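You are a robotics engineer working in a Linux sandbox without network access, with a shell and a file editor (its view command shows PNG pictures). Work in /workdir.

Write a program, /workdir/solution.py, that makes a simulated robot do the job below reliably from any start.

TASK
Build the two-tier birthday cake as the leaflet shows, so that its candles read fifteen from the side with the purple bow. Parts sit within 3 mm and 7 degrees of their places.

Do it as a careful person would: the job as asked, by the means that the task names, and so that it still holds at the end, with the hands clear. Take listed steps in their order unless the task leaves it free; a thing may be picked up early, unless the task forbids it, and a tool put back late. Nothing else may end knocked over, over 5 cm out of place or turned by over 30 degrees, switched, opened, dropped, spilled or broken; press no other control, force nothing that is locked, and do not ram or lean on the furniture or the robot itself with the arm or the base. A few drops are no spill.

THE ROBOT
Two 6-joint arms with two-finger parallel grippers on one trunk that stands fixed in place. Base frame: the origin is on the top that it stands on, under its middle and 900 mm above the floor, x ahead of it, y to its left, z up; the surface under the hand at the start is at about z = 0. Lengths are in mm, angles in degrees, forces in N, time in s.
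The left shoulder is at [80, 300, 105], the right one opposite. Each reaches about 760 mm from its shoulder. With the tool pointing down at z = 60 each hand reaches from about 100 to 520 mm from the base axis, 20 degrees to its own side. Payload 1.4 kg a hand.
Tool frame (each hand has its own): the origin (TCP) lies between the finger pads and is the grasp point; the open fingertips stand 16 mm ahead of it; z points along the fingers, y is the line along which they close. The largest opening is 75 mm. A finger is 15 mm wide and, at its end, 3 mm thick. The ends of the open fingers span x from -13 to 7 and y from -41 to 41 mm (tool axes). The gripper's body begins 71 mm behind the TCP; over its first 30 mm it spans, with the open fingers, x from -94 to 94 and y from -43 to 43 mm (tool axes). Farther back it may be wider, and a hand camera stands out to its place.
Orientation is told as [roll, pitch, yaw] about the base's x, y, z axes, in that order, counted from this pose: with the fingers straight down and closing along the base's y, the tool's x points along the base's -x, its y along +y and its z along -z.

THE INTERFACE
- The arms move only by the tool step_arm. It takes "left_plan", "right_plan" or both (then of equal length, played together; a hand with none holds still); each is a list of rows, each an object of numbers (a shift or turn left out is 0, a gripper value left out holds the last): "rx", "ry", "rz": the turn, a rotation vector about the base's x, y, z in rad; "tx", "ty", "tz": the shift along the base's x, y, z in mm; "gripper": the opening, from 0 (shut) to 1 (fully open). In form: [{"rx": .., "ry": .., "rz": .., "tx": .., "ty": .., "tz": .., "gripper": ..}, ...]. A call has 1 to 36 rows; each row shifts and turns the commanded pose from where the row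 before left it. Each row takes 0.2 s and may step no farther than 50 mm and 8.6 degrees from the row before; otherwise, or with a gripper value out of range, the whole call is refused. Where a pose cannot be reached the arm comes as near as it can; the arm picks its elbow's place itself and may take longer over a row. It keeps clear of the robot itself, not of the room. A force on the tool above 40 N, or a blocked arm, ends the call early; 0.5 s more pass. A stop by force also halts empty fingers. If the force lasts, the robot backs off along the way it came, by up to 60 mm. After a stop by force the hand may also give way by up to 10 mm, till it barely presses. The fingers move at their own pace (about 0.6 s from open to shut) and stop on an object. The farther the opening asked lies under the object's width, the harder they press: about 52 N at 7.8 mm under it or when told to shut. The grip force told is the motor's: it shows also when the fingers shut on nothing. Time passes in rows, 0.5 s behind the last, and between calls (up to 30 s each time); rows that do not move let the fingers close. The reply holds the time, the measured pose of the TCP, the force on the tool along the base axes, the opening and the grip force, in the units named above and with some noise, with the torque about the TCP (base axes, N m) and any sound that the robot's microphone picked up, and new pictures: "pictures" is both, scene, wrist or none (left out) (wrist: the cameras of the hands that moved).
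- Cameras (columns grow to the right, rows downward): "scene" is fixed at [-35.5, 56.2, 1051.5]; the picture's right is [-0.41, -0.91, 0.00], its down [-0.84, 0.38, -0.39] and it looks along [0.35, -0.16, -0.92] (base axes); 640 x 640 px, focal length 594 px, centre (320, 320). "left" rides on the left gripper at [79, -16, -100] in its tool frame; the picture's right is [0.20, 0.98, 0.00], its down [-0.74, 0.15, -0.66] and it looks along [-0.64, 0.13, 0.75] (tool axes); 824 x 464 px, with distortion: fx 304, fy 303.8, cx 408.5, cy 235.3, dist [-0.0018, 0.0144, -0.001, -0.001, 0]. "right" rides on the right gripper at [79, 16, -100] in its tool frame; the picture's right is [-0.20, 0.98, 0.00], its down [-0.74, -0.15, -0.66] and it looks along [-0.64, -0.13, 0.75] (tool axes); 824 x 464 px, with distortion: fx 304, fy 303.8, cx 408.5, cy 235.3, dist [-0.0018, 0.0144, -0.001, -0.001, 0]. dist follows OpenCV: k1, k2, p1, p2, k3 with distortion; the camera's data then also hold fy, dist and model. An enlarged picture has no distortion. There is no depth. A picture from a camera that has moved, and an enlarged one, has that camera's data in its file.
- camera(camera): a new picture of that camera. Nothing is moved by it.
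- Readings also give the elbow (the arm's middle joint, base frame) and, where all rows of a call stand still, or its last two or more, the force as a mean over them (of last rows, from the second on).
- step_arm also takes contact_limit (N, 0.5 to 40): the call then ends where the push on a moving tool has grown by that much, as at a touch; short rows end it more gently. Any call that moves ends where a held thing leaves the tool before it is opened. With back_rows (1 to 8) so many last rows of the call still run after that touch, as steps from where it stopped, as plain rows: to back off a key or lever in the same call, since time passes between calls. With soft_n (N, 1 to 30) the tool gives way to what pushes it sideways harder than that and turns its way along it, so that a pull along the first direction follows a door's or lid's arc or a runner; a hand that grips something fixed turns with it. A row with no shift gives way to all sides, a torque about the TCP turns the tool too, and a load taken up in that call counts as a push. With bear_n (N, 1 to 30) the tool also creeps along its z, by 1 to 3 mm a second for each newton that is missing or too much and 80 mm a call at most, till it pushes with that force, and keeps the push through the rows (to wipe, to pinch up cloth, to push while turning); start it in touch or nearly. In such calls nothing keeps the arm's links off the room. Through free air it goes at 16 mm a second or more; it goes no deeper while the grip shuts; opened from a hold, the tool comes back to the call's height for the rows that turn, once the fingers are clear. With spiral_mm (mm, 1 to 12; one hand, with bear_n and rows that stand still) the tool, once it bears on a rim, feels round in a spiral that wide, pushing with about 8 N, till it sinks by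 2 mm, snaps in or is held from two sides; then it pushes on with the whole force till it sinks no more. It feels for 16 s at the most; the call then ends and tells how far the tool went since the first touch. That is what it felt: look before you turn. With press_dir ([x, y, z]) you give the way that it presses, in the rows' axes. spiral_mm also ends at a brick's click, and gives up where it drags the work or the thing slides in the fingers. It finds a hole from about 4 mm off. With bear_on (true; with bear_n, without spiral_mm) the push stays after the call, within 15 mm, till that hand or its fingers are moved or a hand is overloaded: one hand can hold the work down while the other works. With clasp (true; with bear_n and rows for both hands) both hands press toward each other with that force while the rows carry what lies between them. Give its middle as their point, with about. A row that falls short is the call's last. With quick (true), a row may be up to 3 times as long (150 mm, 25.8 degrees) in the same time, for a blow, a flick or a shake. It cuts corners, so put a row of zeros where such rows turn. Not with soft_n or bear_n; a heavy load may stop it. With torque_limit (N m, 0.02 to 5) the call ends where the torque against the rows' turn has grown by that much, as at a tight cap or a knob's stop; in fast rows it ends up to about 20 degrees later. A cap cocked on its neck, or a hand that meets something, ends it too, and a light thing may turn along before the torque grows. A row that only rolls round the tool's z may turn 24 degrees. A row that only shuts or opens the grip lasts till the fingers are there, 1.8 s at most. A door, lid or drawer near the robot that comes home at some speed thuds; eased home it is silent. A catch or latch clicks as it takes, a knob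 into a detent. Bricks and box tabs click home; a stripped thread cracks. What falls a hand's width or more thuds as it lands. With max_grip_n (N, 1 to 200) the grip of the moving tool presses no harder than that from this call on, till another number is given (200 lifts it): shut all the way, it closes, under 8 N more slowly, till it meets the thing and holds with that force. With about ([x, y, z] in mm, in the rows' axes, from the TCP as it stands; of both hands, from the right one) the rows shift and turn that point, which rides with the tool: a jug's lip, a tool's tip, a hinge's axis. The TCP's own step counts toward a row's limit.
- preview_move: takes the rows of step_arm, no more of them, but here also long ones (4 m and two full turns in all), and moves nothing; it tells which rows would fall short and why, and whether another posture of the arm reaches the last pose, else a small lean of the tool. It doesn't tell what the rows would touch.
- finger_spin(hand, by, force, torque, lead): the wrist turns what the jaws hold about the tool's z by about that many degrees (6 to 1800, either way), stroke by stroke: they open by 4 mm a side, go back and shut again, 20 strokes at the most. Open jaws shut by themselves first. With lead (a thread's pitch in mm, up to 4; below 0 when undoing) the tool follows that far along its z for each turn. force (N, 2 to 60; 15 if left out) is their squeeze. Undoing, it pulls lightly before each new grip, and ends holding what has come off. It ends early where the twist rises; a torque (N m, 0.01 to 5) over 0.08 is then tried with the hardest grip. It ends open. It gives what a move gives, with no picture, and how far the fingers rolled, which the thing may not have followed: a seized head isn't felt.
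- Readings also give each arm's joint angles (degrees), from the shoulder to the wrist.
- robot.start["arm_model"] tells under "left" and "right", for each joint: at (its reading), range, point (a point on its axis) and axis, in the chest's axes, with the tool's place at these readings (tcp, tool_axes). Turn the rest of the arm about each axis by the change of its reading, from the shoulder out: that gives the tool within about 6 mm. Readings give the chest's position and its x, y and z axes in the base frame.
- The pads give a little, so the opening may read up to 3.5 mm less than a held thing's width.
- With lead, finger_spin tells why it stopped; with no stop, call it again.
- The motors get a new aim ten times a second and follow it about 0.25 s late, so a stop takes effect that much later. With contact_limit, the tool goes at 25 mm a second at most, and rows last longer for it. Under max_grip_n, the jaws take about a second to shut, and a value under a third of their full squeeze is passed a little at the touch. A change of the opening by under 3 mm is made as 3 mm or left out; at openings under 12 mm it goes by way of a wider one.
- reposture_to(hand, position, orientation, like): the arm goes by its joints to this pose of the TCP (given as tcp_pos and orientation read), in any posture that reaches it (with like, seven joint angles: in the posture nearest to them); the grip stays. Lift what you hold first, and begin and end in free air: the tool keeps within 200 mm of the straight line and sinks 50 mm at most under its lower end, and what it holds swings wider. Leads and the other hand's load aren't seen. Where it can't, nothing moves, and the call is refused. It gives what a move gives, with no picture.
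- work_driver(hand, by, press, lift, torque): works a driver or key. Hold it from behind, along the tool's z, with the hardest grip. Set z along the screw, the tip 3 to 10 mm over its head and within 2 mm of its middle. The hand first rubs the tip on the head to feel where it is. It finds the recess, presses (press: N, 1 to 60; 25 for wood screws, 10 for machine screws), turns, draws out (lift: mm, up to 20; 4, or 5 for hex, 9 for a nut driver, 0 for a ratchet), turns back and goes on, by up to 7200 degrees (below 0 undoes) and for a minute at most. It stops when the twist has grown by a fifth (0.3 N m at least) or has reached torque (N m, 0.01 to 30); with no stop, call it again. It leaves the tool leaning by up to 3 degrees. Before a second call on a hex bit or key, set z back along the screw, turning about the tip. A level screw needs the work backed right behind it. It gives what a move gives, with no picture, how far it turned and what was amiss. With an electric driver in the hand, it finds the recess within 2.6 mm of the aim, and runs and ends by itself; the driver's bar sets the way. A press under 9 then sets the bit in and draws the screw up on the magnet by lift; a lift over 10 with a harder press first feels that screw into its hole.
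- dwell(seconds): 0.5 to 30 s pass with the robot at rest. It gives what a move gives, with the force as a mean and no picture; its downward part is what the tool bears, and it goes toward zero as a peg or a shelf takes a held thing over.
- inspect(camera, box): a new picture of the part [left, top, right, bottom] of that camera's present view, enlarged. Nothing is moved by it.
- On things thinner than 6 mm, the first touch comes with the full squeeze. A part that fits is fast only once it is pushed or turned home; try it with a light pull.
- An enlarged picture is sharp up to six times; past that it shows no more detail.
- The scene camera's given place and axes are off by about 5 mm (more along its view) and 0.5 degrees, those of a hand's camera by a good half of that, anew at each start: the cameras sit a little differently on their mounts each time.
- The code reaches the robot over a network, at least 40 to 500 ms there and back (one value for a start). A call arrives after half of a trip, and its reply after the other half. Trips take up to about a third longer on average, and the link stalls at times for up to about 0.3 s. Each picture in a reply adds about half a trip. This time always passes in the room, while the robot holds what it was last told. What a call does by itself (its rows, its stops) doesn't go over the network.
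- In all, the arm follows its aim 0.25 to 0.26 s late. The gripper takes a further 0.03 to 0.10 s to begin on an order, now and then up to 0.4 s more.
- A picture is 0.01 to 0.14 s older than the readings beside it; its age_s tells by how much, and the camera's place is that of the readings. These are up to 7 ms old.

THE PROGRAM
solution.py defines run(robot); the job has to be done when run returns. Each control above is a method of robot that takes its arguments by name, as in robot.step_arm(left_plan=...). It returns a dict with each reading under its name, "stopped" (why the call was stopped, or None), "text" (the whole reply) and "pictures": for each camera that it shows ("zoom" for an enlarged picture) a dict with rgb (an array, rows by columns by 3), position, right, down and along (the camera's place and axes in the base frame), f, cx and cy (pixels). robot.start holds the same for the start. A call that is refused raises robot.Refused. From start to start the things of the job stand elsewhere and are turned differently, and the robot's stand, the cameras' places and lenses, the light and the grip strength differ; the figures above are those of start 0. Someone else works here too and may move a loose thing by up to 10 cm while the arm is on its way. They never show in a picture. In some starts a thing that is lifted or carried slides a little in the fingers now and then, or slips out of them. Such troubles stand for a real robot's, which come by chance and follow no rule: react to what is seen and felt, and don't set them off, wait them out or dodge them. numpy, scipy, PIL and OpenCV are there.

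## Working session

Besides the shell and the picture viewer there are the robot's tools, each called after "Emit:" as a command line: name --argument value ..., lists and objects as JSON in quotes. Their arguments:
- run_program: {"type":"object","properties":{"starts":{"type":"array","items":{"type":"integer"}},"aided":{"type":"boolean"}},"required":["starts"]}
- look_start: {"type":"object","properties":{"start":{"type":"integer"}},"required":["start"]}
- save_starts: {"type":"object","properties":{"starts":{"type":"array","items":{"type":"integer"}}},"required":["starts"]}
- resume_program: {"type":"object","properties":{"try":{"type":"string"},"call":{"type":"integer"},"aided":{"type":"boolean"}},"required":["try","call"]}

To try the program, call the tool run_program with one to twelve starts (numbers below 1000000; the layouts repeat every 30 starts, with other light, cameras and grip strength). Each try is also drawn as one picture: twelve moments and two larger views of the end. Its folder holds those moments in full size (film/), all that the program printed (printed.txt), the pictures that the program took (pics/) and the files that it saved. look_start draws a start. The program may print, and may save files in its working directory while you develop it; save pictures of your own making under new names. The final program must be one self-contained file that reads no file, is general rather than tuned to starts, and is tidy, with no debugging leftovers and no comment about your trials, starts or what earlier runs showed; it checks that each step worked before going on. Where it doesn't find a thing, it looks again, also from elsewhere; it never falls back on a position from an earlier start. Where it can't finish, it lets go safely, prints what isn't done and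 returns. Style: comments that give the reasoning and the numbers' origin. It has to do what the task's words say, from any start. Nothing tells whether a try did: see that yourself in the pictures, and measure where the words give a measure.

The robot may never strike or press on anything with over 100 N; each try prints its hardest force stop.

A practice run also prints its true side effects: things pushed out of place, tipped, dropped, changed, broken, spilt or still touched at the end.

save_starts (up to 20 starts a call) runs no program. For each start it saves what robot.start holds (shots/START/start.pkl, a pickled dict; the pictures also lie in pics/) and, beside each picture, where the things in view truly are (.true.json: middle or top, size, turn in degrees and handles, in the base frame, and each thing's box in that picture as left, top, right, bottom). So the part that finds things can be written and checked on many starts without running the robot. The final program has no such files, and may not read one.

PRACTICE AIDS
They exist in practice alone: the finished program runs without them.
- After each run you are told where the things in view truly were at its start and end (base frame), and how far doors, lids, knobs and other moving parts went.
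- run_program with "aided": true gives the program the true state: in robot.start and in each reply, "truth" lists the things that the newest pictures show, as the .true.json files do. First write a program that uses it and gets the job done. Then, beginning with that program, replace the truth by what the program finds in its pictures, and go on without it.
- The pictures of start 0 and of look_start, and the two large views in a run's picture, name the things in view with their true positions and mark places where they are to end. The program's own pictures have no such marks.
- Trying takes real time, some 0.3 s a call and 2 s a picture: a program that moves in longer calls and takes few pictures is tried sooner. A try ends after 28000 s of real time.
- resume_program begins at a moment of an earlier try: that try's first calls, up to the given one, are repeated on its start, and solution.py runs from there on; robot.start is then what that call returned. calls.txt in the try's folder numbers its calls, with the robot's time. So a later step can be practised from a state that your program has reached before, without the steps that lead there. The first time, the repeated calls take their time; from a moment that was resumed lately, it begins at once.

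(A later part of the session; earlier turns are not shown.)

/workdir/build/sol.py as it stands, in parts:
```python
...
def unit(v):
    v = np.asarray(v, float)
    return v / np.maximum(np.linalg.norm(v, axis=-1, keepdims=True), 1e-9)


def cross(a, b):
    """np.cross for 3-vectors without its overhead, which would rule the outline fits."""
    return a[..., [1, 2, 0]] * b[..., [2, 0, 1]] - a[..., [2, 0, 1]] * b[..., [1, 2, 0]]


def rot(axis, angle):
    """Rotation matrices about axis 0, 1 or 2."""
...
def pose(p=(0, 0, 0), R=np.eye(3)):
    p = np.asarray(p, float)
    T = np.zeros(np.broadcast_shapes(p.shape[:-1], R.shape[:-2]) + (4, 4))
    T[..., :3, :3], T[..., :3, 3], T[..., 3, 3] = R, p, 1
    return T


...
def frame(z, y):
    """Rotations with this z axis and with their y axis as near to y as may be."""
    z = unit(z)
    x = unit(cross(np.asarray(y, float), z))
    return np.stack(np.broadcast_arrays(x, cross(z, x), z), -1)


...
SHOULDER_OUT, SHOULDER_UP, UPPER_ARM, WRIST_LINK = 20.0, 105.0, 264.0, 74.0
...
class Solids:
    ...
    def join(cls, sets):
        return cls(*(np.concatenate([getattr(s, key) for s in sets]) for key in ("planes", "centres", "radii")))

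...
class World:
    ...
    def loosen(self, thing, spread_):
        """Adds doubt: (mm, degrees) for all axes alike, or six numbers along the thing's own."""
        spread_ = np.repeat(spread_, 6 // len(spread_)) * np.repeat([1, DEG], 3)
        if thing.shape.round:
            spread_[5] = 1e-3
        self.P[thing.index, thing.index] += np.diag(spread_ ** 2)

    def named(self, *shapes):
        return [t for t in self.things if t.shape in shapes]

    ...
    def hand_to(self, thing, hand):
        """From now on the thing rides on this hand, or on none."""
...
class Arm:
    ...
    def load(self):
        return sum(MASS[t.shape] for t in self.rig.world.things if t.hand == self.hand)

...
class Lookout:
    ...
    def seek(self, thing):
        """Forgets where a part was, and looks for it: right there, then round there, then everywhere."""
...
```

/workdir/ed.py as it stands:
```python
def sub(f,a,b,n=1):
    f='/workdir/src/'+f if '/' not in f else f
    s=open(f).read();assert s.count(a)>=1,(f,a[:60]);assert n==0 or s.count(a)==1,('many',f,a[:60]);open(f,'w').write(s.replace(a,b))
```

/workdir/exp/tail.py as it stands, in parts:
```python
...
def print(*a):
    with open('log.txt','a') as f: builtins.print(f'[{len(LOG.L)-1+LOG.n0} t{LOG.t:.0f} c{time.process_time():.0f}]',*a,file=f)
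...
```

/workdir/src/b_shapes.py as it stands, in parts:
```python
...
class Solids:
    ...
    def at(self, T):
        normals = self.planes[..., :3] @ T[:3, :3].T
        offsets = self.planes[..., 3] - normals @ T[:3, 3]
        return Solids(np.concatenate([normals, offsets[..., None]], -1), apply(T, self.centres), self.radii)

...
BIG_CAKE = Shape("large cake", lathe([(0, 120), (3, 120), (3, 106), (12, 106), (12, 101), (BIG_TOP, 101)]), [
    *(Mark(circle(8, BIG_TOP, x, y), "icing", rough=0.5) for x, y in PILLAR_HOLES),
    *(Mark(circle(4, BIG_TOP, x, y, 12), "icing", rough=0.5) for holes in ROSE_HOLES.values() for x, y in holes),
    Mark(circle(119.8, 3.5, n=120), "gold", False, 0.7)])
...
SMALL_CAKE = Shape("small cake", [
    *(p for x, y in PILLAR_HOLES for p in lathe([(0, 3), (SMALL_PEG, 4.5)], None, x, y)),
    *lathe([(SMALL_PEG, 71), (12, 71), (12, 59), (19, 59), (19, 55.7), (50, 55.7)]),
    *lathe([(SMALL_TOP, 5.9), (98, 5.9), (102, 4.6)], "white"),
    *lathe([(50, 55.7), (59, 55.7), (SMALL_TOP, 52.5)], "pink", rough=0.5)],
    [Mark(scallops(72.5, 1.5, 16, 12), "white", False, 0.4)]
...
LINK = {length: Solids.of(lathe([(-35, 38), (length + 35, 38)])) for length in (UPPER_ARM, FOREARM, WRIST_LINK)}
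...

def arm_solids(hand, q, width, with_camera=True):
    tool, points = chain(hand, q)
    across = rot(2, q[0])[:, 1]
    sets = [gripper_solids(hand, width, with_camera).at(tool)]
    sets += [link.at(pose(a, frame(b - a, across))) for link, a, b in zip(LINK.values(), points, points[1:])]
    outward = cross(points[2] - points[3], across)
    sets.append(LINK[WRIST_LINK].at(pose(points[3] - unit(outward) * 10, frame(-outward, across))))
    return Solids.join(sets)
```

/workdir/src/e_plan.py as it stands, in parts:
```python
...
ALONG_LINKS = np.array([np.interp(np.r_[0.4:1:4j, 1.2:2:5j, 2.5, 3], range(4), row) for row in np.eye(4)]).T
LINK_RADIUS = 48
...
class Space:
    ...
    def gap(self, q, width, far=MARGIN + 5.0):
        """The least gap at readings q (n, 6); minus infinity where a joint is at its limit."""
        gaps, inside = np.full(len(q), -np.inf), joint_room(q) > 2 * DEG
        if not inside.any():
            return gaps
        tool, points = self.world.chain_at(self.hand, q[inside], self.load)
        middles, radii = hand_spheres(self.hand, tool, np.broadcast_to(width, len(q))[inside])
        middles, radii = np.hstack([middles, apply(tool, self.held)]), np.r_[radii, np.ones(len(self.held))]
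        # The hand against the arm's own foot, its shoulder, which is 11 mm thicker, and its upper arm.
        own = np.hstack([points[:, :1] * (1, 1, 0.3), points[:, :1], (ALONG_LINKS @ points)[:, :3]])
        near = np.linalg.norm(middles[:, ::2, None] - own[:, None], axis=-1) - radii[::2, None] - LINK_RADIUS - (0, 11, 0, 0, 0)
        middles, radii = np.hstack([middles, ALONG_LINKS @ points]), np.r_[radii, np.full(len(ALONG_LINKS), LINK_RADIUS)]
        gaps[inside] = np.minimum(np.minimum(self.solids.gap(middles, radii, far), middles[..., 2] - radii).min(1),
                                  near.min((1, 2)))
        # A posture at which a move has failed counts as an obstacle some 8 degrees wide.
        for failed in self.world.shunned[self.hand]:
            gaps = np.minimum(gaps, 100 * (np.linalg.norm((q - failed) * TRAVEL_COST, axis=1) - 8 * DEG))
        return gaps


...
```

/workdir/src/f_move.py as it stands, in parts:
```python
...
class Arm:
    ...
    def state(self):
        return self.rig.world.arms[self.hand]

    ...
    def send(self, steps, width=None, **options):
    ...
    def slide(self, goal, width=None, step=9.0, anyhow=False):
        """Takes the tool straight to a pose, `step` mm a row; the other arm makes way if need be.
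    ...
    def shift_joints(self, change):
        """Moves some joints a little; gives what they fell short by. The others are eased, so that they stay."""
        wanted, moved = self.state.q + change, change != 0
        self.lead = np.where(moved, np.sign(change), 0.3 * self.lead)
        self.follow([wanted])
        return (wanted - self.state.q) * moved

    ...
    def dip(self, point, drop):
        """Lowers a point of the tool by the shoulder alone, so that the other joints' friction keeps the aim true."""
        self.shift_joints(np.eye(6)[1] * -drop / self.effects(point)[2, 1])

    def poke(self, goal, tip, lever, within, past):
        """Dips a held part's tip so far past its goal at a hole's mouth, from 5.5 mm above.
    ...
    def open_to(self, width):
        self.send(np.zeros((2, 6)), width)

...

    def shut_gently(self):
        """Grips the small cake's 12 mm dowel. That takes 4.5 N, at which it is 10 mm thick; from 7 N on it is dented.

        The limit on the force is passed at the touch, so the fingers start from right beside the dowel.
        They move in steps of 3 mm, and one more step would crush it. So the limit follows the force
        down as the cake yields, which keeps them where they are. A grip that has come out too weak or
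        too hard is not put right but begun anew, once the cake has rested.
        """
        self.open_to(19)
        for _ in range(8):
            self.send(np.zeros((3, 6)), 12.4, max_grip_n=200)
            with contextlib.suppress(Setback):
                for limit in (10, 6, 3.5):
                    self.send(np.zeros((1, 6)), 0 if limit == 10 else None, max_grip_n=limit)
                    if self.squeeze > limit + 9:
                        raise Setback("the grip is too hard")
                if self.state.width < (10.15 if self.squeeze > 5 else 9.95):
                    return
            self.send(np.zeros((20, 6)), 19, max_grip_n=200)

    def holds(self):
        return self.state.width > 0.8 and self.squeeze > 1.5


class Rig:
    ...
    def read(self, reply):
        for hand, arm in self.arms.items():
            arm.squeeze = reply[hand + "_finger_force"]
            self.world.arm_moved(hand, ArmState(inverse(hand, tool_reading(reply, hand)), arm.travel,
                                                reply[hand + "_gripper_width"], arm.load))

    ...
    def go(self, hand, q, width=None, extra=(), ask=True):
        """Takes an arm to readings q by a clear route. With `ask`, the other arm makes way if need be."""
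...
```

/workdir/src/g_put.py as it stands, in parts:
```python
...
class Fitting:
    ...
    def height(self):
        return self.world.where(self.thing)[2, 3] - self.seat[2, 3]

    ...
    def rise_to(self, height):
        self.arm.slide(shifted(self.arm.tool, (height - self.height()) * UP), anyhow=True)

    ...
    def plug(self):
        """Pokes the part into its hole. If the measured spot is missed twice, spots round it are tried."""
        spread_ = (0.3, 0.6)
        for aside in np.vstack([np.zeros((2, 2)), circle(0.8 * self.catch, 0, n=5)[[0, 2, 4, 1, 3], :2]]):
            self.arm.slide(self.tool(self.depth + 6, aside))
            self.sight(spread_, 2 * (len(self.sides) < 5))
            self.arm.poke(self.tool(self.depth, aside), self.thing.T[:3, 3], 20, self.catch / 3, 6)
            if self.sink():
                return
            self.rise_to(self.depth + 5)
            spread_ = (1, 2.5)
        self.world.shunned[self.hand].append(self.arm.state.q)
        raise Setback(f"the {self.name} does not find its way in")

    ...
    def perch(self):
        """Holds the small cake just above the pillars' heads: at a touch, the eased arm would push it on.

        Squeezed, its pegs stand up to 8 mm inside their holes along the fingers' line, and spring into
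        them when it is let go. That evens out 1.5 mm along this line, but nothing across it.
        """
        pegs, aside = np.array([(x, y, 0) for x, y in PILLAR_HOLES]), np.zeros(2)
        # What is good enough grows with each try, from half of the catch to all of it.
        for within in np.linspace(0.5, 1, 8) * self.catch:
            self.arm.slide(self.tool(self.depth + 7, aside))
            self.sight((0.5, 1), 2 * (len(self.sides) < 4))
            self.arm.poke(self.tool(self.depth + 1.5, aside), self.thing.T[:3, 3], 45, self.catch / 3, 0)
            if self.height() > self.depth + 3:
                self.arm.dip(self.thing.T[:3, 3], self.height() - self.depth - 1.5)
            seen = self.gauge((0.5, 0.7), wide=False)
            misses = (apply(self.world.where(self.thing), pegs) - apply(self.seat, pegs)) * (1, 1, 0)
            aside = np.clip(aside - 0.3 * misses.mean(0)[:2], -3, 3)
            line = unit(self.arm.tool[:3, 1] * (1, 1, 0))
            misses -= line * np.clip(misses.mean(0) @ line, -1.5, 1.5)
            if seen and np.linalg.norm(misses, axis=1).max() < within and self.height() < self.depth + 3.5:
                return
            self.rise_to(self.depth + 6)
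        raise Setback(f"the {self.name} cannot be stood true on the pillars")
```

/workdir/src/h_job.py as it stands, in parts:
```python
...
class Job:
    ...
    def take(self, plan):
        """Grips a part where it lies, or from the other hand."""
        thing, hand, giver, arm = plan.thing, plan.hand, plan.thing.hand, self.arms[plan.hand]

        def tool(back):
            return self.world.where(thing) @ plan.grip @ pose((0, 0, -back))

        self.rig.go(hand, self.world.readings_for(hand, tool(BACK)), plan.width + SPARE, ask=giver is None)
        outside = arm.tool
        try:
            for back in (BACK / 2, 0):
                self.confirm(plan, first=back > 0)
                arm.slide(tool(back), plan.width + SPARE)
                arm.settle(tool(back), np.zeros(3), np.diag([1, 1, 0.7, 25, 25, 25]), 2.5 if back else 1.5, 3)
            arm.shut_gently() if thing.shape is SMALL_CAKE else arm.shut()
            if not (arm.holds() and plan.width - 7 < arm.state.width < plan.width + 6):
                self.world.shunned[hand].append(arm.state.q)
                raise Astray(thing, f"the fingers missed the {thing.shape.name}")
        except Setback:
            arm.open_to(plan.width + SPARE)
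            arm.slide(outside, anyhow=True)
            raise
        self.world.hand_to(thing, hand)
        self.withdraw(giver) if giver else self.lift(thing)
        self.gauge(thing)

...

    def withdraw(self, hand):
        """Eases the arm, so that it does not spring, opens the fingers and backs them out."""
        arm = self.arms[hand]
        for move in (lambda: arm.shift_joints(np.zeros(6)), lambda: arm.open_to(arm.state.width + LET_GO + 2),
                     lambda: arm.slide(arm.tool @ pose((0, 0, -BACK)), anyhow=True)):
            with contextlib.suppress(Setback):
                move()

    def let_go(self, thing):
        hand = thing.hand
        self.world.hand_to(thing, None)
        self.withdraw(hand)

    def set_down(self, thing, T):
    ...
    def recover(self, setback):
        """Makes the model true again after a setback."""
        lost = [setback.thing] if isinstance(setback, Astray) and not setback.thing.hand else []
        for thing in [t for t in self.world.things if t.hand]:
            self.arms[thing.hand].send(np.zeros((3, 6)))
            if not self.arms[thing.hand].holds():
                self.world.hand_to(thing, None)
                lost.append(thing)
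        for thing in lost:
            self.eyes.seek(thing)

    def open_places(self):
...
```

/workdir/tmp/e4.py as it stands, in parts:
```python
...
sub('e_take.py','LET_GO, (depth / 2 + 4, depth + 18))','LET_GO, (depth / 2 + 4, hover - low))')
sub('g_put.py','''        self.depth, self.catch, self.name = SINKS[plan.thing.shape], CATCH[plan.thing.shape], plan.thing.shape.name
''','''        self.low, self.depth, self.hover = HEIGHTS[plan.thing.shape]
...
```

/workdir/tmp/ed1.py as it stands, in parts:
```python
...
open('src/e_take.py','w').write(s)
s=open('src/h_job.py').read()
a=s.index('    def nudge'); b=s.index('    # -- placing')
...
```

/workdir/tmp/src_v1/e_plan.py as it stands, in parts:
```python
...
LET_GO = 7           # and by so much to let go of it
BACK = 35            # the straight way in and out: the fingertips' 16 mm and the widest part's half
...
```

```bash
cd /workdir; cat > tmp/gr3.py <<'EOF'
import sys,glob,pickle,re,numpy as np
for d in sorted(glob.glob('/workdir/runs/%s_*'%sys.argv[1])):
    L=pickle.load(open(d+'/log.pkl','rb'));out=[]
    for i,(n,k,r) in enumerate(L):
        if n=='step_arm' and k.get('max_grip_n')==10:
            h='right' if 'right_plan' in k else 'left';j=i;v=[]
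            while L[j][1].get('max_grip_n',200)<=10: v.append((L[j][2][h+'_gripper_width'],L[j][2][h+'_finger_force']));j+=1
            v=np.array(v);T=v[:,0]-v[:,1]/6.7;acc=L[j][1].get('max_grip_n')!=200
            out.append("%.1f>%.2f%s/%.1f%s"%(L[i-1][2][h+'_gripper_width'],T[1:].mean(),'' if np.ptp(T)<.6 else '~',v[-1,1],'*' if acc else ''))
    if out: print(d[-3:],' '.join(out))
EOF
python3 tmp/gr3.py '05[34]'; grep -n "def loosen" -B14 -A10 src/c_vision.py; head -c 1500 tmp/syn2.py; echo; head -c 1200 tmp/syn3.py
```

```text
243 13.0>9.62/4.3 12.2>9.13/4.6*
248 12.8>9.45/4.4 12.1>9.21/4.9*
262 12.5>6.47~/27.9*
267 12.0>8.74/5.4*
269 12.2>9.26/5.1* 11.9>9.22/4.2*
270 12.2>8.49~/6.6*
273 12.1>9.24/4.2*
275 12.0>9.49/3.5 12.0>9.47/4.1 12.0>8.64~/7.2* 12.4>9.28/5.5*
276 12.0>9.03/5.1* 12.8>9.67/4.0 12.2>8.69/5.4* 12.0>9.49/7.7 12.8>9.71/7.1 12.8>9.72/5.2 12.5>9.23/6.4 12.2>7.17~/21.1 12.0>8.76/4.8* 12.8>9.22~/6.7 12.2>9.72~/5.3 12.5>9.11/7.1* 12.0>9.29/4.8 12.0>9.04/4.9* 12.5>8.99/6.7*
277 12.5>9.63/3.8 12.2>8.75/6.6* 12.5>9.43/5.7 12.2>9.55/4.4 12.2>9.49/4.6 12.2>9.73/4.6 12.2>9.50/4.3 12.2>9.74/4.4 12.2>9.71/4.5 12.2>9.72/4.4 12.2>9.53/4.3 12.2>9.57/4.1 12.2>9.51/4.2 12.2>9.52/4.1 12.2>9.50/4.0 12.2>9.49/4.4 12.2>8.39/7.6*
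285 12.2>8.27/7.2* 12.2>9.54/3.2 11.8>9.32/4.4 12.9>8.78/5.6*
287 12.8>9.88/4.4 12.5>10.23~/4.3 12.0>9.18/5.5* 12.8>8.96/5.6*
290 12.2>8.84/5.3* 12.6>9.36/4.8 11.9>9.43/4.0 11.9>9.16/5.2* 12.2>9.07/5.9*
292 12.1>8.51/5.5*
297 13.0>8.99/4.6*
299 12.2>9.61/5.0 12.2>9.55/4.3 12.2>9.38/5.0 12.0>8.98~/5.3* 12.7>9.72/3.6 12.3>8.77/6.5* 12.2>9.39~/6.2 12.3>10.06~/5.2 12.2>9.95~/6.3 12.2>9.79~/6.1 12.2>9.71~/6.2 12.0>10.01~/6.7 12.0>9.70/5.8 12.0>9.88~/6.3
346-        return thing
347-
348-    def remove(self, thing):
349-        keep = np.delete(np.arange(len(self.P)), thing.index)
350-        self.P = self.P[np.ix_(keep, keep)]
351-        self.things.remove(thing)
352-        for k, other in enumerate(self.things):
353-            other.index = slice(ARMS_SIZE + 6 * k, ARMS_SIZE + 6 * k + 6)
354-
355-    def reset(self, thing, T, spread_):
356-        thing.T = T
357-        self.P[thing.index] = self.P[:, thing.index] = 0
358-        self.loosen(thing, spread_)
359-
360:    def loosen(self, thing, spread_):
361-        """Adds doubt: (mm, degrees) for all axes alike, or six numbers along the thing's own."""
362-        spread_ = np.repeat(spread_, 6 // len(spread_)) * np.repeat([1, DEG], 3)
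363-        if thing.shape.round:
364-            spread_[5] = 1e-3
365-        self.P[thing.index, thing.index] += np.diag(spread_ ** 2)
366-
367-    def named(self, *shapes):
368-        return [t for t in self.things if t.shape in shapes]
369-
370-    def where(self, thing, arms=None):
import sys;sys.path.insert(0,'/workdir');sys.path.insert(0,'/workdir/tmp')
from syn import *
for s,pos,tilt,name in ((29,(682,149,11),65,'yellow rose'),(10,(661,126,22),137,'yellow rose'),(15,(644,94,11),65,'yellow rose'),(28,(639,88,15),90,'yellow rose'),(6,(614,60,11),65,'red rose'),(1,(520,175,14),65,'red rose'),(8,(523,180,11),65,'red rose'),(23,(528,66,15),90,'pillar')):
    o=[]
    for yaw in ((0,90,180,270) if name!='pillar' else (270,)):
        w=synth(s,1,4);sh=ROSES.get(name,PILLAR)
        for t in w.things[:]:
            if t.shape in (ROSES.values()) or t.shape is sh or t.shape in CANDLES.values(): w.remove(t)
        b=[t for t in TR[s] if t['name']=='water bottle']
        if b: w.add(BOTTLE,pose((*b[0]['centre'][:2],0)),(1,1))
        T=pose(pos,rot(2,yaw*DEG)@rot(1,tilt*DEG))@inv(sh.middle)
        T[2,3]+=(3 if s in(1,23) else 0)-apply(T,sh.corners)[:,2].min()
        t=w.add(sh,T,(1,1));big=w.named(BIG_CAKE)[0]
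        seat=big.T@(pose((*ROSE_HOLES[name][0],56)) if name!='pillar' else pose((*PILLAR_HOLES[0],48)))
        p=plan_pick(w,[t],seat);pb=plan_pick(w,[t],seat,True)
        o.append(f"{p.cost:.0f}/{pb.cost:.0f}"+(' '+desc(pb)+' q3=%.0f'%(w.readings_for('left',T@pb.grip)[2]/DEG) if pb.hand else ''))
    print(s,pos,o,flush=True)

import sys;sys.path.insert(0,'/workdir');sys.path.insert(0,'/workdir/tmp')
from syn import *
for s,pos,tilt,name in ((1,(520,175,14),65,'red rose'),(23,(528,66,15),90,'pillar'),(0,(492,58,11),65,'red rose')):
    for yaw in ((21+90,21-90,21,201) if s==1 else (270,) if s==23 else (77+90,)):
      o=[]
      for d,ride in ((0,1),(20,1),(40,1),(40,.7),(40,0)):
        w=synth(s,0,4);sh=ROSES.get(name,PILLAR)
        for t in w.things[:]:
            if t.shape in (ROSES.values()) or t.shape is sh or t.shape in CANDLES.values(): w.remove(t)
        lf=w.named(LEAFLET)[0];lf.T=shifted(lf.T,np.array([0,-d,0]))
        T=pose(np.array(pos)-(0,d*ride*(s!=0),0),rot(2,yaw*DEG)@rot(1,tilt*DEG))@inv(sh.middle)
        T[2,3]+=(3 if s in(1,23) else 0)-apply(T,sh.corners)[:,2].min()
        t=w.add(sh,T,(1,1))
        o.append('%.0f'%pick_costs(w,'left',t,Grips.of(sh,True),T).min())
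      print(s,yaw,o,flush=True)
```

```bash
cd /workdir; cat > tmp/ed2.py <<'EOF'
import sys,re
sys.path.insert(0,'/workdir')
from ed import sub
s=open('src/f_move.py').read()
a=s.index('    def shut_gently'); b=s.index('    def holds')
s=s[:a]+'''    def shut_gently(self):
        """Grips the small cake's 12 mm dowel. That takes 4.5 N, at which it is 10 mm thick; from 7 N on it is dented.

        The limit on the force is passed at the touch, so the fingers start from right beside the dowel.
        They make a step of 3 mm whenever the force is some 5 N off its limit, and a second step would
        crush the cake. So the limit follows the force down as the cake yields. A grip that has come out
        too weak is not put right but begun anew, once the cake has rested, and with less asked of it.
        """
        self.open_to(19)
        for enough in (9.4, 9.5, 9.6, np.inf):
            self.send(np.zeros((3, 6)), 12.15, max_grip_n=200)
            self.send(np.zeros((1, 6)), 0, max_grip_n=10)
            aims = []
            for _ in range(2):
                self.send(np.zeros((1, 6)), max_grip_n=float(np.clip(self.squeeze - 2.5, 3.5, 7)))
                # What lasts is the fingers' aim, which lies 7.8 mm under the width at 52 N.
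                aims.append(self.state.width - self.squeeze * 7.8 / 52)
            if np.mean(aims) < enough:
                return
            self.send(np.zeros((20, 6)), 19, max_grip_n=200)

'''+s[b:]
open('src/f_move.py','w').write(s)
sub('b_shapes.py','''def arm_solids(hand, q, width, with_camera=True):
''','''def motor_axis(q, points):
    """The way in which the wrist yaw's motor stands out of the wrist: by 80 mm, and 58 mm thick."""
    return unit(cross(rot(2, q[..., 0])[..., 1], points[..., 2, :] - points[..., 3, :]))


def arm_solids(hand, q, width, with_camera=True):
''')
sub('b_shapes.py','''    outward = cross(points[2] - points[3], across)
    sets.append(LINK[WRIST_LINK].at(pose(points[3] - unit(outward) * 10, frame(-outward, across))))
''','''    outward = motor_axis(q, points)
    sets.append(LINK[WRIST_LINK].at(pose(points[3] + 10 * outward, frame(outward, across))))
''')
sub('e_plan.py','''        middles, radii = np.hstack([middles, ALONG_LINKS @ points]), np.r_[radii, np.full(len(ALONG_LINKS), LINK_RADIUS)]
''','''        motor = points[:, 3:] + motor_axis(q[inside], points)[:, None] * [[38], [64]]
        middles = np.hstack([middles, motor, ALONG_LINKS @ points])
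        radii = np.r_[radii, 36, 36, np.full(len(ALONG_LINKS), LINK_RADIUS)]
''')
sub('g_put.py','''        """Holds the small cake just above the pillars' heads: at a touch, the eased arm would push it on.

        Squeezed, its pegs stand up to 8 mm inside their holes along the fingers' line, and spring into
        them when it is let go. That evens out 1.5 mm along this line, but nothing across it.
        """''','''        """Brings the small cake true above the pillars, and then just down to their heads.

        Squeezed, its pegs stand up to 8 mm inside their holes along the fingers' line, and spring into
        them when it is let go. That evens out 1 mm along this line, but nothing across it.
        """''')
sub('g_put.py','''            self.arm.poke(self.tool(self.depth + 1.5, aside), self.thing.T[:3, 3], 45, self.catch / 3, 0)
            if self.height() > self.depth + 3:
                self.arm.dip(self.thing.T[:3, 3], self.height() - self.depth - 1.5)
''','''            self.arm.poke(self.tool(self.depth + 1, aside), self.thing.T[:3, 3], 45, self.catch / 3, 0)
            self.touch_down()
''')
sub('g_put.py','-1.5, 1.5)\n','-1, 1)\n')
sub('g_put.py','''< within and self.height() < self.depth + 3.5:
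                return
''','''< within and self.height() < self.depth + 3:
                return self.touch_down()
''')
s=open('src/g_put.py').read().rstrip('\n')+'''

    def touch_down(self):
        """For each mm that the eased arm has yet to sink, its soft wrist would swing the cake 1.5 mm aside."""
        if self.height() > self.depth + 0.9:
            self.arm.dip(self.thing.T[:3, 3], self.height() - self.depth)
'''
open('src/g_put.py','w').write(s)
sub('h_job.py','''    def withdraw(self, hand):
        """Eases the arm, so that it does not spring, opens the fingers and backs them out."""
        arm = self.arms[hand]
        for move in (lambda: arm.shift_joints(np.zeros(6)), lambda: arm.open_to(arm.state.width + LET_GO + 2),
                     lambda: arm.slide(arm.tool @ pose((0, 0, -BACK)), anyhow=True)):
            with contextlib.suppress(Setback):
                move()

    def let_go(self, thing):
        hand = thing.hand
        self.world.hand_to(thing, None)
        self.withdraw(hand)
''','''    def withdraw(self, hand, shape):
        """Eases the arm, so that it does not spring, opens the fingers and backs them out."""
        arm = self.arms[hand]
        wide = arm.state.width + LET_GO + 2
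        with contextlib.suppress(Setback):
            arm.shift_joints(np.zeros(6))
            if shape is SMALL_CAKE:
                # While it springs back, the fingers loosely round its dowel keep it from walking off.
                arm.send(np.zeros((10, 6)), 13.2, max_grip_n=200)
        with contextlib.suppress(Setback):
            arm.open_to(wide)
        with contextlib.suppress(Setback):
            arm.slide(arm.tool @ pose((0, 0, -BACK)), anyhow=True)

    def let_go(self, thing):
        hand = thing.hand
        self.world.hand_to(thing, None)
        self.withdraw(hand, thing.shape)
''')
sub('h_job.py','self.withdraw(giver) if giver','self.withdraw(giver, thing.shape) if giver')
sub('h_job.py','''        for thing in lost:
            self.eyes.seek(thing)
''','''        # Whatever went wrong may have pushed the cake along the table.
        for cake in self.world.named(BIG_CAKE, SMALL_CAKE):
            self.world.loosen(cake, (2.5, 2.5, 0.2, 0.1, 0.1, 1))
        for thing in lost:
            self.eyes.seek(thing)
''')
sub('g_put.py','''            self.rise_to(self.depth + 5)
            spread_ = (1, 2.5)
''','''            self.rise_to(self.depth + 5)
            self.world.loosen(self.base, (0.7, 0.7, 0.1, 0.1, 0.1, 0.3))
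            spread_ = (1, 2.5)
''')
EOF
python3 tmp/ed2.py; python3 build.py; (time python3 tmp/syn.py 1 0,1,2,3,4,5,6,7,8,9,10,11,12,13,14 > tmp/s1.txt) 2>&1 | grep real & python3 tmp/syn.py 1 15,16,17,18,19,20,21,22,23,24,25,26,27,28,29 > tmp/s2.txt; wait; cut -c1-190 tmp/s1.txt tmp/s2.txt
```

```text
real	0m43.770s
0 1 -179  | 5 8.2 r:w12,z45,l40 put 4.5 | 1 9.8 r:w12,z67,l0 l:w12,z28,l90(9) put 1.9
1 1 177  | 5 8.6 l:w12,z66,l40 r:w12,z29,l80(8) put 1.2 | 1 2.2 l:w12,z46,l60 put 1.0
2 1 177  | 1 2.7 l:w12,z46,l60 put 1.6 | 5 8.6 l:w12,z66,l40 r:w12,z28,l90(8) put 1.9
3 1 -90  | 5 12.5 r:w12,z61,l10 l:w12,z20,l120(12) r:w23,z58,l80(11) put 2.0 | 1 11.7 r:w12,z59,l0 l:w12,z20,l130(11) r:w17,z57,l50(7) put 0.6
4 1 176  | 5 15.1 r:w12,z43,l50 l:w10,z9,l100(15) r:w27,z36,l50(11) put 3.0 | 1 3.0 l:w12,z46,l60 put 1.0
5 1 99  | 1 16.3 r:w12,z67,l10 l:w23,z20,l90(15) put 8.0 | 5 11.1 r:w12,z60,l20 l:w27,z28,l100(9) put 3.7
6 1 173  | 5 16.4 r:w12,z45,l0 l:w4,z0,l130(17) r:w27,z38,l40(14) put 5.3 | 1 10.1 r:w12,z67,l10 l:w12,z28,l90(8) put 1.9
7 1 -2  | 1 19.2 r:w12,z66,l20 l:w12,z20,l90(17) put 10.9 | 5 8.6 r:w12,z66,l40 l:w12,z28,l90(8) put 1.9
8 1 177  | 5 8.6 l:w12,z66,l40 r:w12,z28,l90(7) put 1.9 | 1 9.1 r:w12,z64,l40 l:w12,z29,l80(8) put 1.2
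9 1 -177  | 5 8.7 l:w12,z64,l50 r:w12,z28,l90(8) put 1.9 | 1 2.2 l:w12,z46,l60 put 1.0
10 1 179  | 5 10.1 r:w27,z36,l50 put 1.4 | 1 10.0 r:w12,z67,l10 l:w12,z28,l90(8) put 1.9
11 1 -179  | 5 12.6 r:w12,z45,l0 l:w4,z-1,l140(13) r:w12,z34,l50(11) put 3.9 | 1 4.2 l:w12,z46,l60 put 1.0
12 1 -178  | 5 4.1 r:w12,z45,l40 put 3.7 | 1 9.4 r:w12,z67,l20 l:w12,z28,l90(9) put 1.9
13 1 175  | 5 9.0 l:w12,z63,l60 r:w12,z29,l80(9) put 1.2 | 1 2.2 l:w12,z46,l60 put 1.0
14 1 177  | 5 9.3 l:w12,z63,l60 r:w12,z29,l80(9) put 1.5 | 1 2.2 l:w12,z46,l60 put 1.0
15 1 85  | 5 10.0 r:w12,z69,l10 l:w27,z28,l100(10) put 3.3 | 1 17.1 r:w12,z59,l10 l:w23,z20,l90(17) put 8.0
16 1 179  | 5 9.7 r:w12,z45,l40 put 6.6 | 1 10.9 r:w12,z67,l10 l:w12,z28,l90(10) put 1.9
17 1 92  | 5 10.2 r:w12,z61,l0 l:w27,z28,l100(12) put 3.6 | 1 16.8 r:w17,z62,l0 l:w23,z20,l90(16) put 7.9
18 1 92  | 1 11.6 l:w12,z57,l60 r:w12,z24,l90(11) l:w17,z57,l50(7) put 0.5 | 5 8.3 r:w12,z45,l40 put 5.1
19 1 -175  | 5 5.1 r:w23,z63,l50 put 0.8 | 1 5.9 r:w17,z59,l40 put 2.1
20 1 5  | 1 19.0 r:w12,z66,l20 l:w12,z20,l90(17) put 10.9 | 5 8.6 r:w12,z66,l40 l:w12,z28,l90(8) put 1.9
21 1 174  | 5 8.7 l:w12,z64,l50 r:w12,z28,l90(8) put 1.9 | 1 4.2 l:w12,z46,l60 put 1.0
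22 1 177  | 5 16.6 r:w12,z61,l10 l:w12,z20,l90(17) put 10.5 | 1 9.7 r:w12,z67,l10 l:w12,z28,l90(8) put 1.9
23 1 173  | 5 8.9 l:w12,z63,l60 r:w12,z28,l90(8) put 1.9 | 1 13.4 l:w12,z64,l40 put 3.6
24 1 -178  | 5 7.7 r:w27,z36,l50 put 2.7 | 1 5.1 l:w12,z46,l60 put 1.0
25 1 -178  | 5 8.9 r:w23,z65,l40 put 4.0 | 1 10.8 r:w12,z67,l10 l:w12,z28,l90(8) put 1.9
26 1 -178  | 5 8.7 l:w12,z64,l50 r:w12,z28,l90(8) put 1.9 | 1 8.4 l:w12,z64,l40 put 3.6
27 1 176  | 5 16.6 r:w12,z61,l10 l:w12,z20,l90(17) put 10.5 | 1 10.3 r:w12,z67,l0 l:w12,z28,l90(9) put 1.9
28 1 -178  | 5 8.1 r:w23,z65,l40 put 3.4 | 1 9.7 r:w12,z67,l10 l:w12,z28,l90(8) put 1.9
29 1 -9  | 5 9.9 r:w12,z69,l10 l:w12,z28,l90(9) put 1.9 | 1 11.8 r:w12,z59,l0 l:w12,z20,l130(11) r:w12,z59,l70(7) put 1.6
```

```bash
cd /workdir; grep -v "  see" runs/054_start283/log.txt | grep "plan_pick\|plan_held\|seek\|find_missing\|sits.*True" | awk '!s[$1$4$5]++' | cut -c1-170 | head -50; grep -v "  see" runs/054_start297/log.txt | awk '{n=substr($1,2)+0; if(n>=60&&n<=95 || n>=372&&n<=420)print}' | grep -v "sits\|checkp"| cut -c1-170
```

```text
[72 t196 c80] find_missing [('candle 1', 1.18, [185, -290, 43], 1), ('candle 5', 1.13, [188, -365, 44], 1), ('yellow rose', 0.87, [322, 182, 13], 40), ('yellow rose', 0.6
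[72 t196 c84] plan_pick pillar left cost 0.7 w24 z90 lean 30 at None from [420. 354.  10.] tilt 0 (2s)
[86 t249 c84] plan_held pillar left cost 0.5 w25 z89 lean 31 at None (0s)
[111 t283 c86] sits pillar True [-0.8  0.  -0.6] tilt 0.4 
[111 t283 c87] plan_pick pillar left cost 0.7 w24 z90 lean 30 at None from [538. 304.   8.] tilt 1 (1s)
[124 t302 c88] plan_held pillar left cost 0.5 w25 z90 lean 31 at None (0s)
[150 t334 c89] sits pillar True [-0.  -0.4 -0.8] tilt 0.2 
[150 t334 c91] plan_pick pillar left cost 0.7 w24 z90 lean 30 at None from [515. 151.   8.] tilt 0 (1s)
[162 t351 c91] plan_held pillar left cost 0.5 w25 z89 lean 31 at None (0s)
[190 t384 c92] sits pillar True [ 0.7  0.6 -1. ] tilt 0.4 
[190 t384 c99] plan_pick pillar left cost 10.5 w14 z13 lean 100 at None from [439. 118.  11.] tilt 89 (6s)
[203 t407 c101] plan_held pillar right cost 5.0 w24 z90 lean 30 at [223. -51. 117.] (2s)
[221 t437 c102] plan_held pillar right cost 0.5 w25 z90 lean 31 at None (0s)
[249 t478 c103] sits pillar True [-0.1 -0.2 -1.1] tilt 0.2 
[249 t478 c105] plan_pick yellow rose right cost 3.6 w30 z45 lean 20 at None from [ 153. -431.   23.] tilt 13 (1s)
[269 t534 c107] find_missing [] (1s)
[275 t555 c114] find_missing [('crown', 0.73, [249, -414, 23], 82)] (6s)
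[275 t555 c114] seek everywhere
[287 t593 c115] find_missing [] (0s)
[382 t832 c126] find_missing [('yellow rose', 0.68, [388, 40, 12], 25)] (7s)
[382 t832 c126] seek yellow rose (22s)
[382 t832 c128] plan_pick yellow rose left cost 6.0 w30 z45 lean 10 at None from [393.  32.  -9.] tilt 25 (0s)
[399 t882 c131] find_missing [] (2s)
[416 t924 c138] find_missing [] (6s)
[416 t924 c138] seek everywhere
[431 t970 c139] find_missing [] (0s)
[529 t1197 c151] find_missing [] (7s)
[529 t1197 c151] seek yellow rose (23s)
[529 t1197 c151] plan_pick yellow rose left cost 6.3 w30 z45 lean 10 at None from [333. 173.  -5.] tilt 40 (0s)
[545 t1241 c155] find_missing [('yellow rose', 1.09, [310, 192, 32], 137)] (3s)
[545 t1241 c155] seek yellow rose (3s)
[545 t1241 c157] plan_pick yellow rose left cost 9.2 w5 z8 lean 130 at None from [298. 203.  49.] tilt 137 (2s)
[573 t1293 c160] plan_held yellow rose right cost 7.2 w30 z45 lean 10 at [355. 194. 144.] (1s)
[598 t1345 c161] plan_held yellow rose right cost 4.4 w33 z44 lean 13 at None (0s)
[635 t1397 c164] sits yellow rose True [ 0.2 -0.2 -1.6] tilt 0.3 
[635 t1397 c166] plan_pick red rose right cost 11.1 w30 z43 lean 30 at None from [323. 327.  11.] tilt 65 (2s)
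[652 t1423 c166] plan_held red rose right cost 3.5 w32 z43 lean 26 at None (0s)
[681 t1464 c167] sits red rose True [ 0.3 -0.1 -1.2] tilt 0.5 
[681 t1464 c168] plan_pick red rose left cost inf w30 z33 lean 170 at None from [433. 284.   8.] tilt 64 (0s)
[697 t1498 c181] plan_held red rose right cost 12.6 w5 z4 lean 120 at [346. 223. 117.] (3s)
[728 t1551 c187] plan_held red rose left cost 7.2 w30 z44 lean 40 at [428.  81. 157.] (1s)
[752 t1593 c188] plan_held red rose left cost 3.2 w33 z43 lean 42 at None (0s)
[783 t1644 c189] sits red rose True [ 0.4 -0.2 -2. ] tilt 0.4 
[69 t200 c74] find_missing [('candle 1', 1.15, [192, -357, 43], 1), ('candle 5', 1.12, [190, -431, 43], 1), ('yellow rose', 1.19, [522, 121, 33], 142), ('yellow rose', 1.
[69 t200 c77] plan_pick pillar right cost 0.7 w24 z90 lean 30 at None from [285. 158.   8.] tilt 0 (1s)
[75 t242 c77] SETBACK the right arm stopped: out of reach
[78 t245 c77] the right arm stopped: out of reach
[78 t245 c79] plan_pick pillar right cost 0.7 w24 z90 lean 30 at None from [285. 158.   9.] tilt 0 (1s)
[88 t260 c79] shut (23.0, 21.7) (0s)
[91 t264 c79] SETBACK the right arm stopped: out of reach
[93 t267 c79] let go [ -33.9 -355.6  -38.4] [3.0, 7.1, 1.4]
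[372 t760 c114] gauge p (0s)
[375 t764 c114] gauge p (0s)
[381 t772 c114] shut (3.4, 26.5) (0s)
[386 t779 c115] refind 0.0 (0s)
[386 t779 c115] gauge FAIL (0s)
[388 t782 c115] SETBACK the right arm stopped: stopped in row 7 (right hand): the held thing left the tool; the commanded pose is now the measured one
[392 t791 c115] gauge p (0s)
[392 t791 c115] plan_held candle 5 right cost 13.1 w27 z31 lean 60 at [291.   1. 316.] (0s)
[399 t812 c116] gauge p (0s)
[403 t817 c116] gauge p (0s)
[407 t824 c116] shut (22.6, 22.5) (0s)
[412 t830 c116] gauge p (0s)
[412 t830 c116] plan_held candle 5 right cost 4.0 w25 z30 lean 61 at None (0s)
[417 t853 c117] change_side True (0s)
[419 t855 c117] gauge p doubt 0.65 (0s)
```

```bash
cd /workdir; cat src/d_find.py | sed -n '/^class Votes/,/^def find_landmarks\|^def find_bottle/p' | head -0; sed -n '1,215p' src/d_find.py; cat rp.py
```

```text
# ---------------------------------------------------------------- finding things

ON_TABLE = (8, 8, 0.2, 0.1, 0.1, 4)     # the doubt about a flat thing just found: it cannot tip or float


def spot_big_cake(world, view):
    """The large cake in the camera's frame, up to quarter turns, from the holes in its top."""
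    pink = likeness(cv2.GaussianBlur(view.rgb, (0, 0), 0.7) / view.cast, "pink") > 0.5
    contours, tree = cv2.findContours(pink.astype(np.uint8), cv2.RETR_CCOMP, cv2.CHAIN_APPROX_NONE)
    spots = []
    for contour, links in zip(contours, tree[0] if contours else ()):
        if links[3] >= 0 and len(contour) > 12:
            centre, (short, long_), _ = cv2.fitEllipse(contour)
            if short > 0.25 * long_ and abs(cv2.contourArea(contour) / (np.pi * short * long_ / 4) - 1) < 0.1:
                spots.append(centre)
    if len(spots) < 6:
        return None
    camera, rays = world.camera(view), view.rays(spots)
    down = rays @ camera[:3, :3].T
    rays, down = rays[down[:, 2] < -0.1], down[down[:, 2] < -0.1]
    on_top = (camera[:3, 3] + down * ((BIG_TOP - camera[2, 3]) / down[:, 2:])) @ (1, 1j, 0)
    holes = np.array([(x, y, BIG_TOP) for x, y in PILLAR_HOLES + sum(ROSE_HOLES.values(), [])])
    model, best = holes @ (1, 1j, 0), None
    # Any two spots may be neighbouring pillar holes; the other holes have to bear that out.
    for a, b in itertools.permutations(on_top, 2):
        turn = (b - a) / (model[1] - model[0])
        if 0.75 < abs(turn) < 1.3:
            apart = np.abs((a + (model - model[0]) * turn)[:, None] - on_top)
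            cost = np.minimum(apart.min(1), 14).sum()
            if (apart.min(1) < 14).sum() >= 6 and (best is None or cost < best[0]):
                best = cost, apart.min(1) < 14, apart.argmin(1), a - model[0] * turn, np.angle(turn)
    if best is None:
        return None
    _, found, match, centre, yaw = best
    start = to_twist(inv(camera) @ pose((centre.real, centre.imag, 0), rot(2, yaw)))
    _, turn, shift = cv2.solvePnP(holes[found], rays[match[found], :2].copy(), np.eye(3), None,
                                  start[3:].copy(), start[:3].copy(), True)
    T = from_twist(np.r_[shift.ravel(), turn.ravel()])
    seen = apply(T, holes[found])
    return T if np.abs(seen / seen[:, 2:] - rays[match[found]]).max() * view.f[0] < 2 else None


def quarter_turn_nearest(T, like):
    return T @ pose(R=rot(2, np.round(to_twist(inv(T) @ like)[5] / (np.pi / 2)) * np.pi / 2))


def upright(T):
    return pose((T[0, 3], T[1, 3], 0), rot(2, np.arctan2(T[1, 0] - T[0, 1], T[0, 0] + T[1, 1])))


class Votes:
    """Tells how far the views that see a point agree that it has a colour."""

    def __init__(self, world, views):
        self.views = []
        boards = world.named(*BOARDS.values())
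        for view in views:
            camera = world.camera(view)
            # The depth of the known solids, with and without the boards, at every sixth pixel.
            coarse = np.stack(np.meshgrid(*(np.arange(0, n + 5, 6) for n in view.size)), -1)
            rays = unit(view.rays(coarse)) @ camera[:3, :3].T
            depth, other = (np.minimum(solids.first_hit(camera[:3, 3], rays, 2), 5000).reshape(coarse.shape[:2])
                            for solids in (world.blockers(view), world.blockers(view, boards)))
            # The cakes, the leaflet and the arms have the parts' colours too: a vote for a point
            # in front of them counts little.
            worth = np.where(other < np.minimum(depth + 1, 5000), 0.15, 1)
            self.views.append((view, camera.astype(np.float32), np.dstack([depth, worth]).astype(np.float32)))

    def at(self, colours, points):
        """For each colour the least and the most share at the points.

        Half a view is added that doubts the colour, or grants it: where little is seen, neither
        a part nor free space is believed.
        """
        flat = points.reshape(-1, points.shape[-2], 3).astype(np.float32)
        sums = np.zeros((len(colours), 2) + flat.shape[:2], np.float32)
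        for view, camera, known in self.views:
            local = (flat - camera[:3, 3]) @ camera[:3, :3]
            pixels = view.pixels(local)
            shown = view.shows(pixels)
            if not shown.any():
                continue
            distance = np.sqrt(np.einsum("ijk,ijk->ij", local, local))
            depth, worth = cv2.split(cv2.remap(known, pixels / 6, None, cv2.INTER_NEAREST))
            shown &= distance < depth + 6
            weight, worth, rgb = np.minimum(1, 450 / distance[shown]), worth[shown], view.colours(pixels)[shown]
            for (ayes, total), colour in zip(sums, colours):
                like = likeness(rgb, colour)
                ayes[shown] += weight * like * worth
                total[shown] += weight * (1 - like * (1 - worth))
        return [((ayes + np.float32([0, 0.25])[:, None, None]) / (total + 0.5)).reshape((2,) + points.shape[:-1])
                for ayes, total in sums]

    def contrast(self, colour, T, inside, outside):
        """For poses T, how much more of the colour the inside points have than the outside ones."""
        least, most = self.at([colour], apply(T, np.vstack([inside, outside])))[0]
        return least[..., :len(inside)].mean(-1) - most[..., len(inside):].mean(-1)

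    def blobs(self, colours, low, high, cell, size):
        """For each colour the middles of its blobs of about this size in a box, the clearest first."""
        cells = np.stack(np.meshgrid(*(np.arange(a, b + 0.01, cell, dtype=np.float32) for a, b in zip(low, high)),
                                     indexing="ij"), -1)
        found = {}
        for colour, (least, most) in zip(colours, self.at(colours, cells)):
            clear = (ndimage.gaussian_filter(least, size / 5 / cell) - 0.7 * ndimage.gaussian_filter(most, 0.8 * size / cell))
            peaks = (clear == ndimage.maximum_filter(clear, int(1.5 * size / cell))) & (clear > 0.08)
            found[colour] = cells[peaks][np.argsort(-clear[peaks])].astype(float)
        return found


def find_flat(votes, colour, rim, xs, ys):
    """The level pose, facing the robot within 25 degrees, that has the colour just inside a rim."""
    inward = unit(rim.mean(0) - rim)
    best, steps = np.zeros(3), (xs, ys, np.arange(-24, 25, 8))
    for _ in range(2):
        tries = best + np.stack(np.meshgrid(*steps), -1).reshape(-1, 3)
        T = pose(tries * (1, 1, 0), rot(2, np.pi + tries[:, 2] * DEG))
        merit = votes.contrast(colour, T, rim + 14 * inward, rim - 14 * inward)
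        best, steps = tries[merit.argmax()], (np.arange(-15, 16, 3), np.arange(-15, 16, 3), np.arange(-6, 6.1, 1.5))
    return T[merit.argmax()], merit.max()


def recalibrate(world, fits):
    """Learns all anew from earlier fits: the arms' errors are too large for one linear step."""
    for thing in world.things:
        world.reset(thing, upright(thing.T), (30, 30, 0.2, 0.1, 0.1, 8))
    world.forget_arms()
    for view, thing, T in fits:
        world.measure(view, thing, T)


def find_landmarks(world, views):
    """Finds the large cake, the boards and the leaflet and, from their looks, the arms' errors."""
    spotted = [(view, T) for view in views for T in [spot_big_cake(world, view)] if T is not None]
    if not spotted:
        return None
    places = np.array([(world.camera(view) @ T)[:3, 3] for view, T in spotted])
    view, T = spotted[np.linalg.norm(places - np.median(places, axis=0), axis=1).argmin()]
    cake = world.add(BIG_CAKE, upright(world.camera(view) @ T), ON_TABLE)
    expected = [world.seen_from(view, cake)[0] for view, _ in spotted]
    fits = [(view, cake, quarter_turn_nearest(T, near)) for (view, T), near in zip(spotted, expected)
            if np.linalg.norm(T[:3, 3] - near[:3, 3]) < 120]
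    for _ in range(2):
        recalibrate(world, fits)

    votes = Votes(world, views)
    plank = border([(140, -130, 10), (140, 130, 10), (-140, 130, 10), (-140, -130, 10)], 45)
    searches = [(BOARDS[hand], "wood", plank, np.arange(160, 600, 20), SIDE[hand] * np.arange(60, 600, 20))
                for hand in HANDS]
    searches.append((LEAFLET, "white", border(PAGE, 60), np.arange(400, 700, 20), np.arange(-450, 250, 20)))
    for shape, *search in searches:
        T, merit = find_flat(votes, *search)
        if merit > 0.25:
            world.add(shape, T, ON_TABLE)
    for _ in range(2):
        fitted = {(view, thing) for view, thing, _ in fits}
        for view, thing in itertools.product(views, world.things):
            lines = None if (view, thing) in fitted else world.measure(view, thing, need=0.6)
            if lines is not None and lines.share >= 0.6:
                fits.append((view, thing, lines.T))
        recalibrate(world, fits)
    return cake


# Points on the four corners of the bow's loops, above and below the ribbon that runs all round.
BOW = np.array([(101.5 * np.cos(a * DEG), 101.5 * np.sin(a * DEG), z) for z in (26, 42) for a in (-12, -9, 9, 12)])


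def bow_shares(world, views, cake):
    """For each quarter turn of the large cake, how purple the bow's place is and how well it is seen."""
    points = apply(cake.T @ pose(R=rot(2, np.arange(4) * np.pi / 2)), BOW)
    outward, purple, seen = unit((points - cake.T[:3, 3]) * (1, 1, 0)), np.zeros(4), np.zeros(4)
    for view in views:
        camera = world.camera(view)
        pixels = view.pixels(apply(inv(camera), points))
        free = ~world.blockers(view, [cake]).hide(camera[:3, 3], points.reshape(-1, 3), 3).reshape(4, -1)
        weight = view.shows(pixels) * free * np.clip(3 * (unit(camera[:3, 3] - points) * outward).sum(-1) - 0.3, 0, 1)
        purple += (weight * likeness(view.colours(pixels), "purple")).reshape(4, 2, -1).mean(2).min(1)
        seen += weight.mean(1)
    return purple / (seen + 0.05), seen


def find_upright(votes, colour, inside, outside, low, high):
    """The place on the table or a board at which a round, upright thing's colour stands out most."""
    best, steps = np.zeros(3), [np.arange(a, b + 1, 12) for a, b in zip(low, high)]
    for _ in range(2):
        tries = best + np.stack(np.meshgrid(*steps), -1).reshape(-1, 3)
        merit = votes.contrast(colour, pose(tries), inside, outside)
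        best, steps = tries[merit.argmax()], [np.arange(-12, 13, 2)] * 2 + [np.arange(-6, 7, 3) * (high[2] > low[2])]
    return pose(best), merit.max()


def find_bottle(world, views):
    """The open bottle is clear: only its label, 90 to 135 mm up, shows where it stands."""
    T, merit = find_upright(Votes(world, views), "label", np.vstack([circle(22, z, n=8) for z in (100, 120)]),
                            np.vstack([circle(46, z, n=8) for z in (100, 120)]), (400, -100, 0), (760, 640, 0))
    return world.add(BOTTLE, T, ON_TABLE) if merit > 0.17 else None


def find_small_cake(world, views, low, high):
    """Finds the small cake by its pink top, and its turn by the two dark slots in that."""
    votes, rings = Votes(world, views), (circle(47, SMALL_TOP - 3, n=12), circle(64, SMALL_TOP + 1, n=12))
    rough, merit = find_upright(votes, "pink", *rings, low, high)
    if merit < 0.25:
        return
    slots = np.array([(x, y + k, SMALL_TOP) for x, y in SLOTS.values() for k in (-3, 0, 3)])
    beside, doubt = np.vstack([slots + (k, 0, 0) for k in (-8, 8)]), (3, 3, 3, 1, 1, 4)
    near = np.stack(np.meshgrid([-3, 0, 3], [-3, 0, 3], [-3, 0, 3]), -1).reshape(-1, 1, 3)

    def turned(T):
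        tries = (shifted(T, near) @ pose(R=rot(2, np.arange(0, 360, 4) * DEG))).reshape(-1, 4, 4)
        return tries[votes.contrast("icing", tries, beside, slots).argmax()]

    def best_of(poses):
        fits = []
# replay helpers: run the present code against the logged replies of a run
from dv import *
import sol
_t=open('/workdir/exp/tail.py').read()
_t=_t.split('_measure=')[0].replace('def print','def print_')
_t=_t.replace(",BOTTLE_CAP)",")")
exec(_t)
class End(Exception): pass
class Fake:
    class Refused(Exception): pass
    def __init__(s,L,n,stop=None): s.L=L;s.n=n;s.start=L[0][2];s.stop=stop;s.truth=[]
    def __getattr__(s,name):
        if name.startswith('__'): raise AttributeError(name)
        def f(**k):
            s.n+=1
            if s.n>=len(s.L) or (s.stop and s.n>s.stop): raise End
            n,kk,r=s.L[s.n]
            if n!=name or ('pictures' in kk)!=('pictures' in k): raise End(f'diverged at {s.n}: {n} {name}')
            if r['pictures']: s.truth=r.get('truth',[])
            return r
        return f
def resume(run,n,stop=None,f=None):
    global LOG
    L=loadrun(run);LOG=Fake(L,n,stop)
    job=Un(open(f'/workdir/runs/{run}/'+(f or f'ck{n}.pkl'),'rb')).load()
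    return job,LOG
def show(w,view,things,s=1.5):
    im=None
    for t in things:
        l=w.fit(view,t)
        if l is not None: im=draw(view,l,im,s);print(t.shape.name,'share %.2f n%d/%d'%(l.share,l.count,l.whole),(l.twist*[1,1,1,57,57,57]).round(1))
        else: print(t.shape.name,'none')
    return im if im is not None else draw(view,None,None,s)
def save(ims,cols=2):
    if os.path.exists('/workdir/tmp/a.png'): os.remove('/workdir/tmp/a.png')
    ims=list(ims)
    while len(ims)%cols: ims.append(np.zeros_like(ims[0]))
    Image.fromarray(np.vstack([np.hstack(ims[i:i+cols]) for i in range(0,len(ims),cols)])).save('/workdir/tmp/a.png')
def stateat(L,n):
    st={}
    for _,k,r in L[:n+1]:
        if 'left_tcp_pos' in r:
            for h in HANDS:
                q=inverse(h,tool_reading(r,h));tr=np.zeros(6)
                if h in st: tr=np.clip(st[h].travel+(q-st[h].q)/(.5*DEG),-1,1)
                st[h]=ArmState(q,tr,r[h+'_gripper_width'])
    return st
def scaled(shape,M):
    ms=[]
    for m in shape.marks:
        k=Mark(m.points@M,m.colour,True,m.rough)
        if (k.outward*m.outward).sum()<0: k.outward=-k.outward
        ms.append(k)
    s=Shape(shape.name,[Piece(p.corners@M,p.colour,p.rough) for p in shape.pieces],ms);s.middle=shape.middle
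    return s
def fitscale(w,v,t,d,ratios,others=(1,),sp=(1.5,1.5,1.5,2,2,2)):
    out=[];P=w.P.copy();w.loosen(t,sp);e=cross(d,UP)
    for r in ratios:
        for o in others:
            t.shape=scaled(SMALL_CAKE,np.eye(3)-(1-r)*np.outer(d,d)-(1-o)*np.outer(e,e));l=w.fit(v,t)
            if l is not None:
                res=np.sqrt(np.average(np.minimum(l.edges**2,2)))
                out.append((round(l.share,2),round(r,3),o,l))
    t.shape=SMALL_CAKE;w.P=P
    return sorted(out,key=lambda x:-x[0])
```

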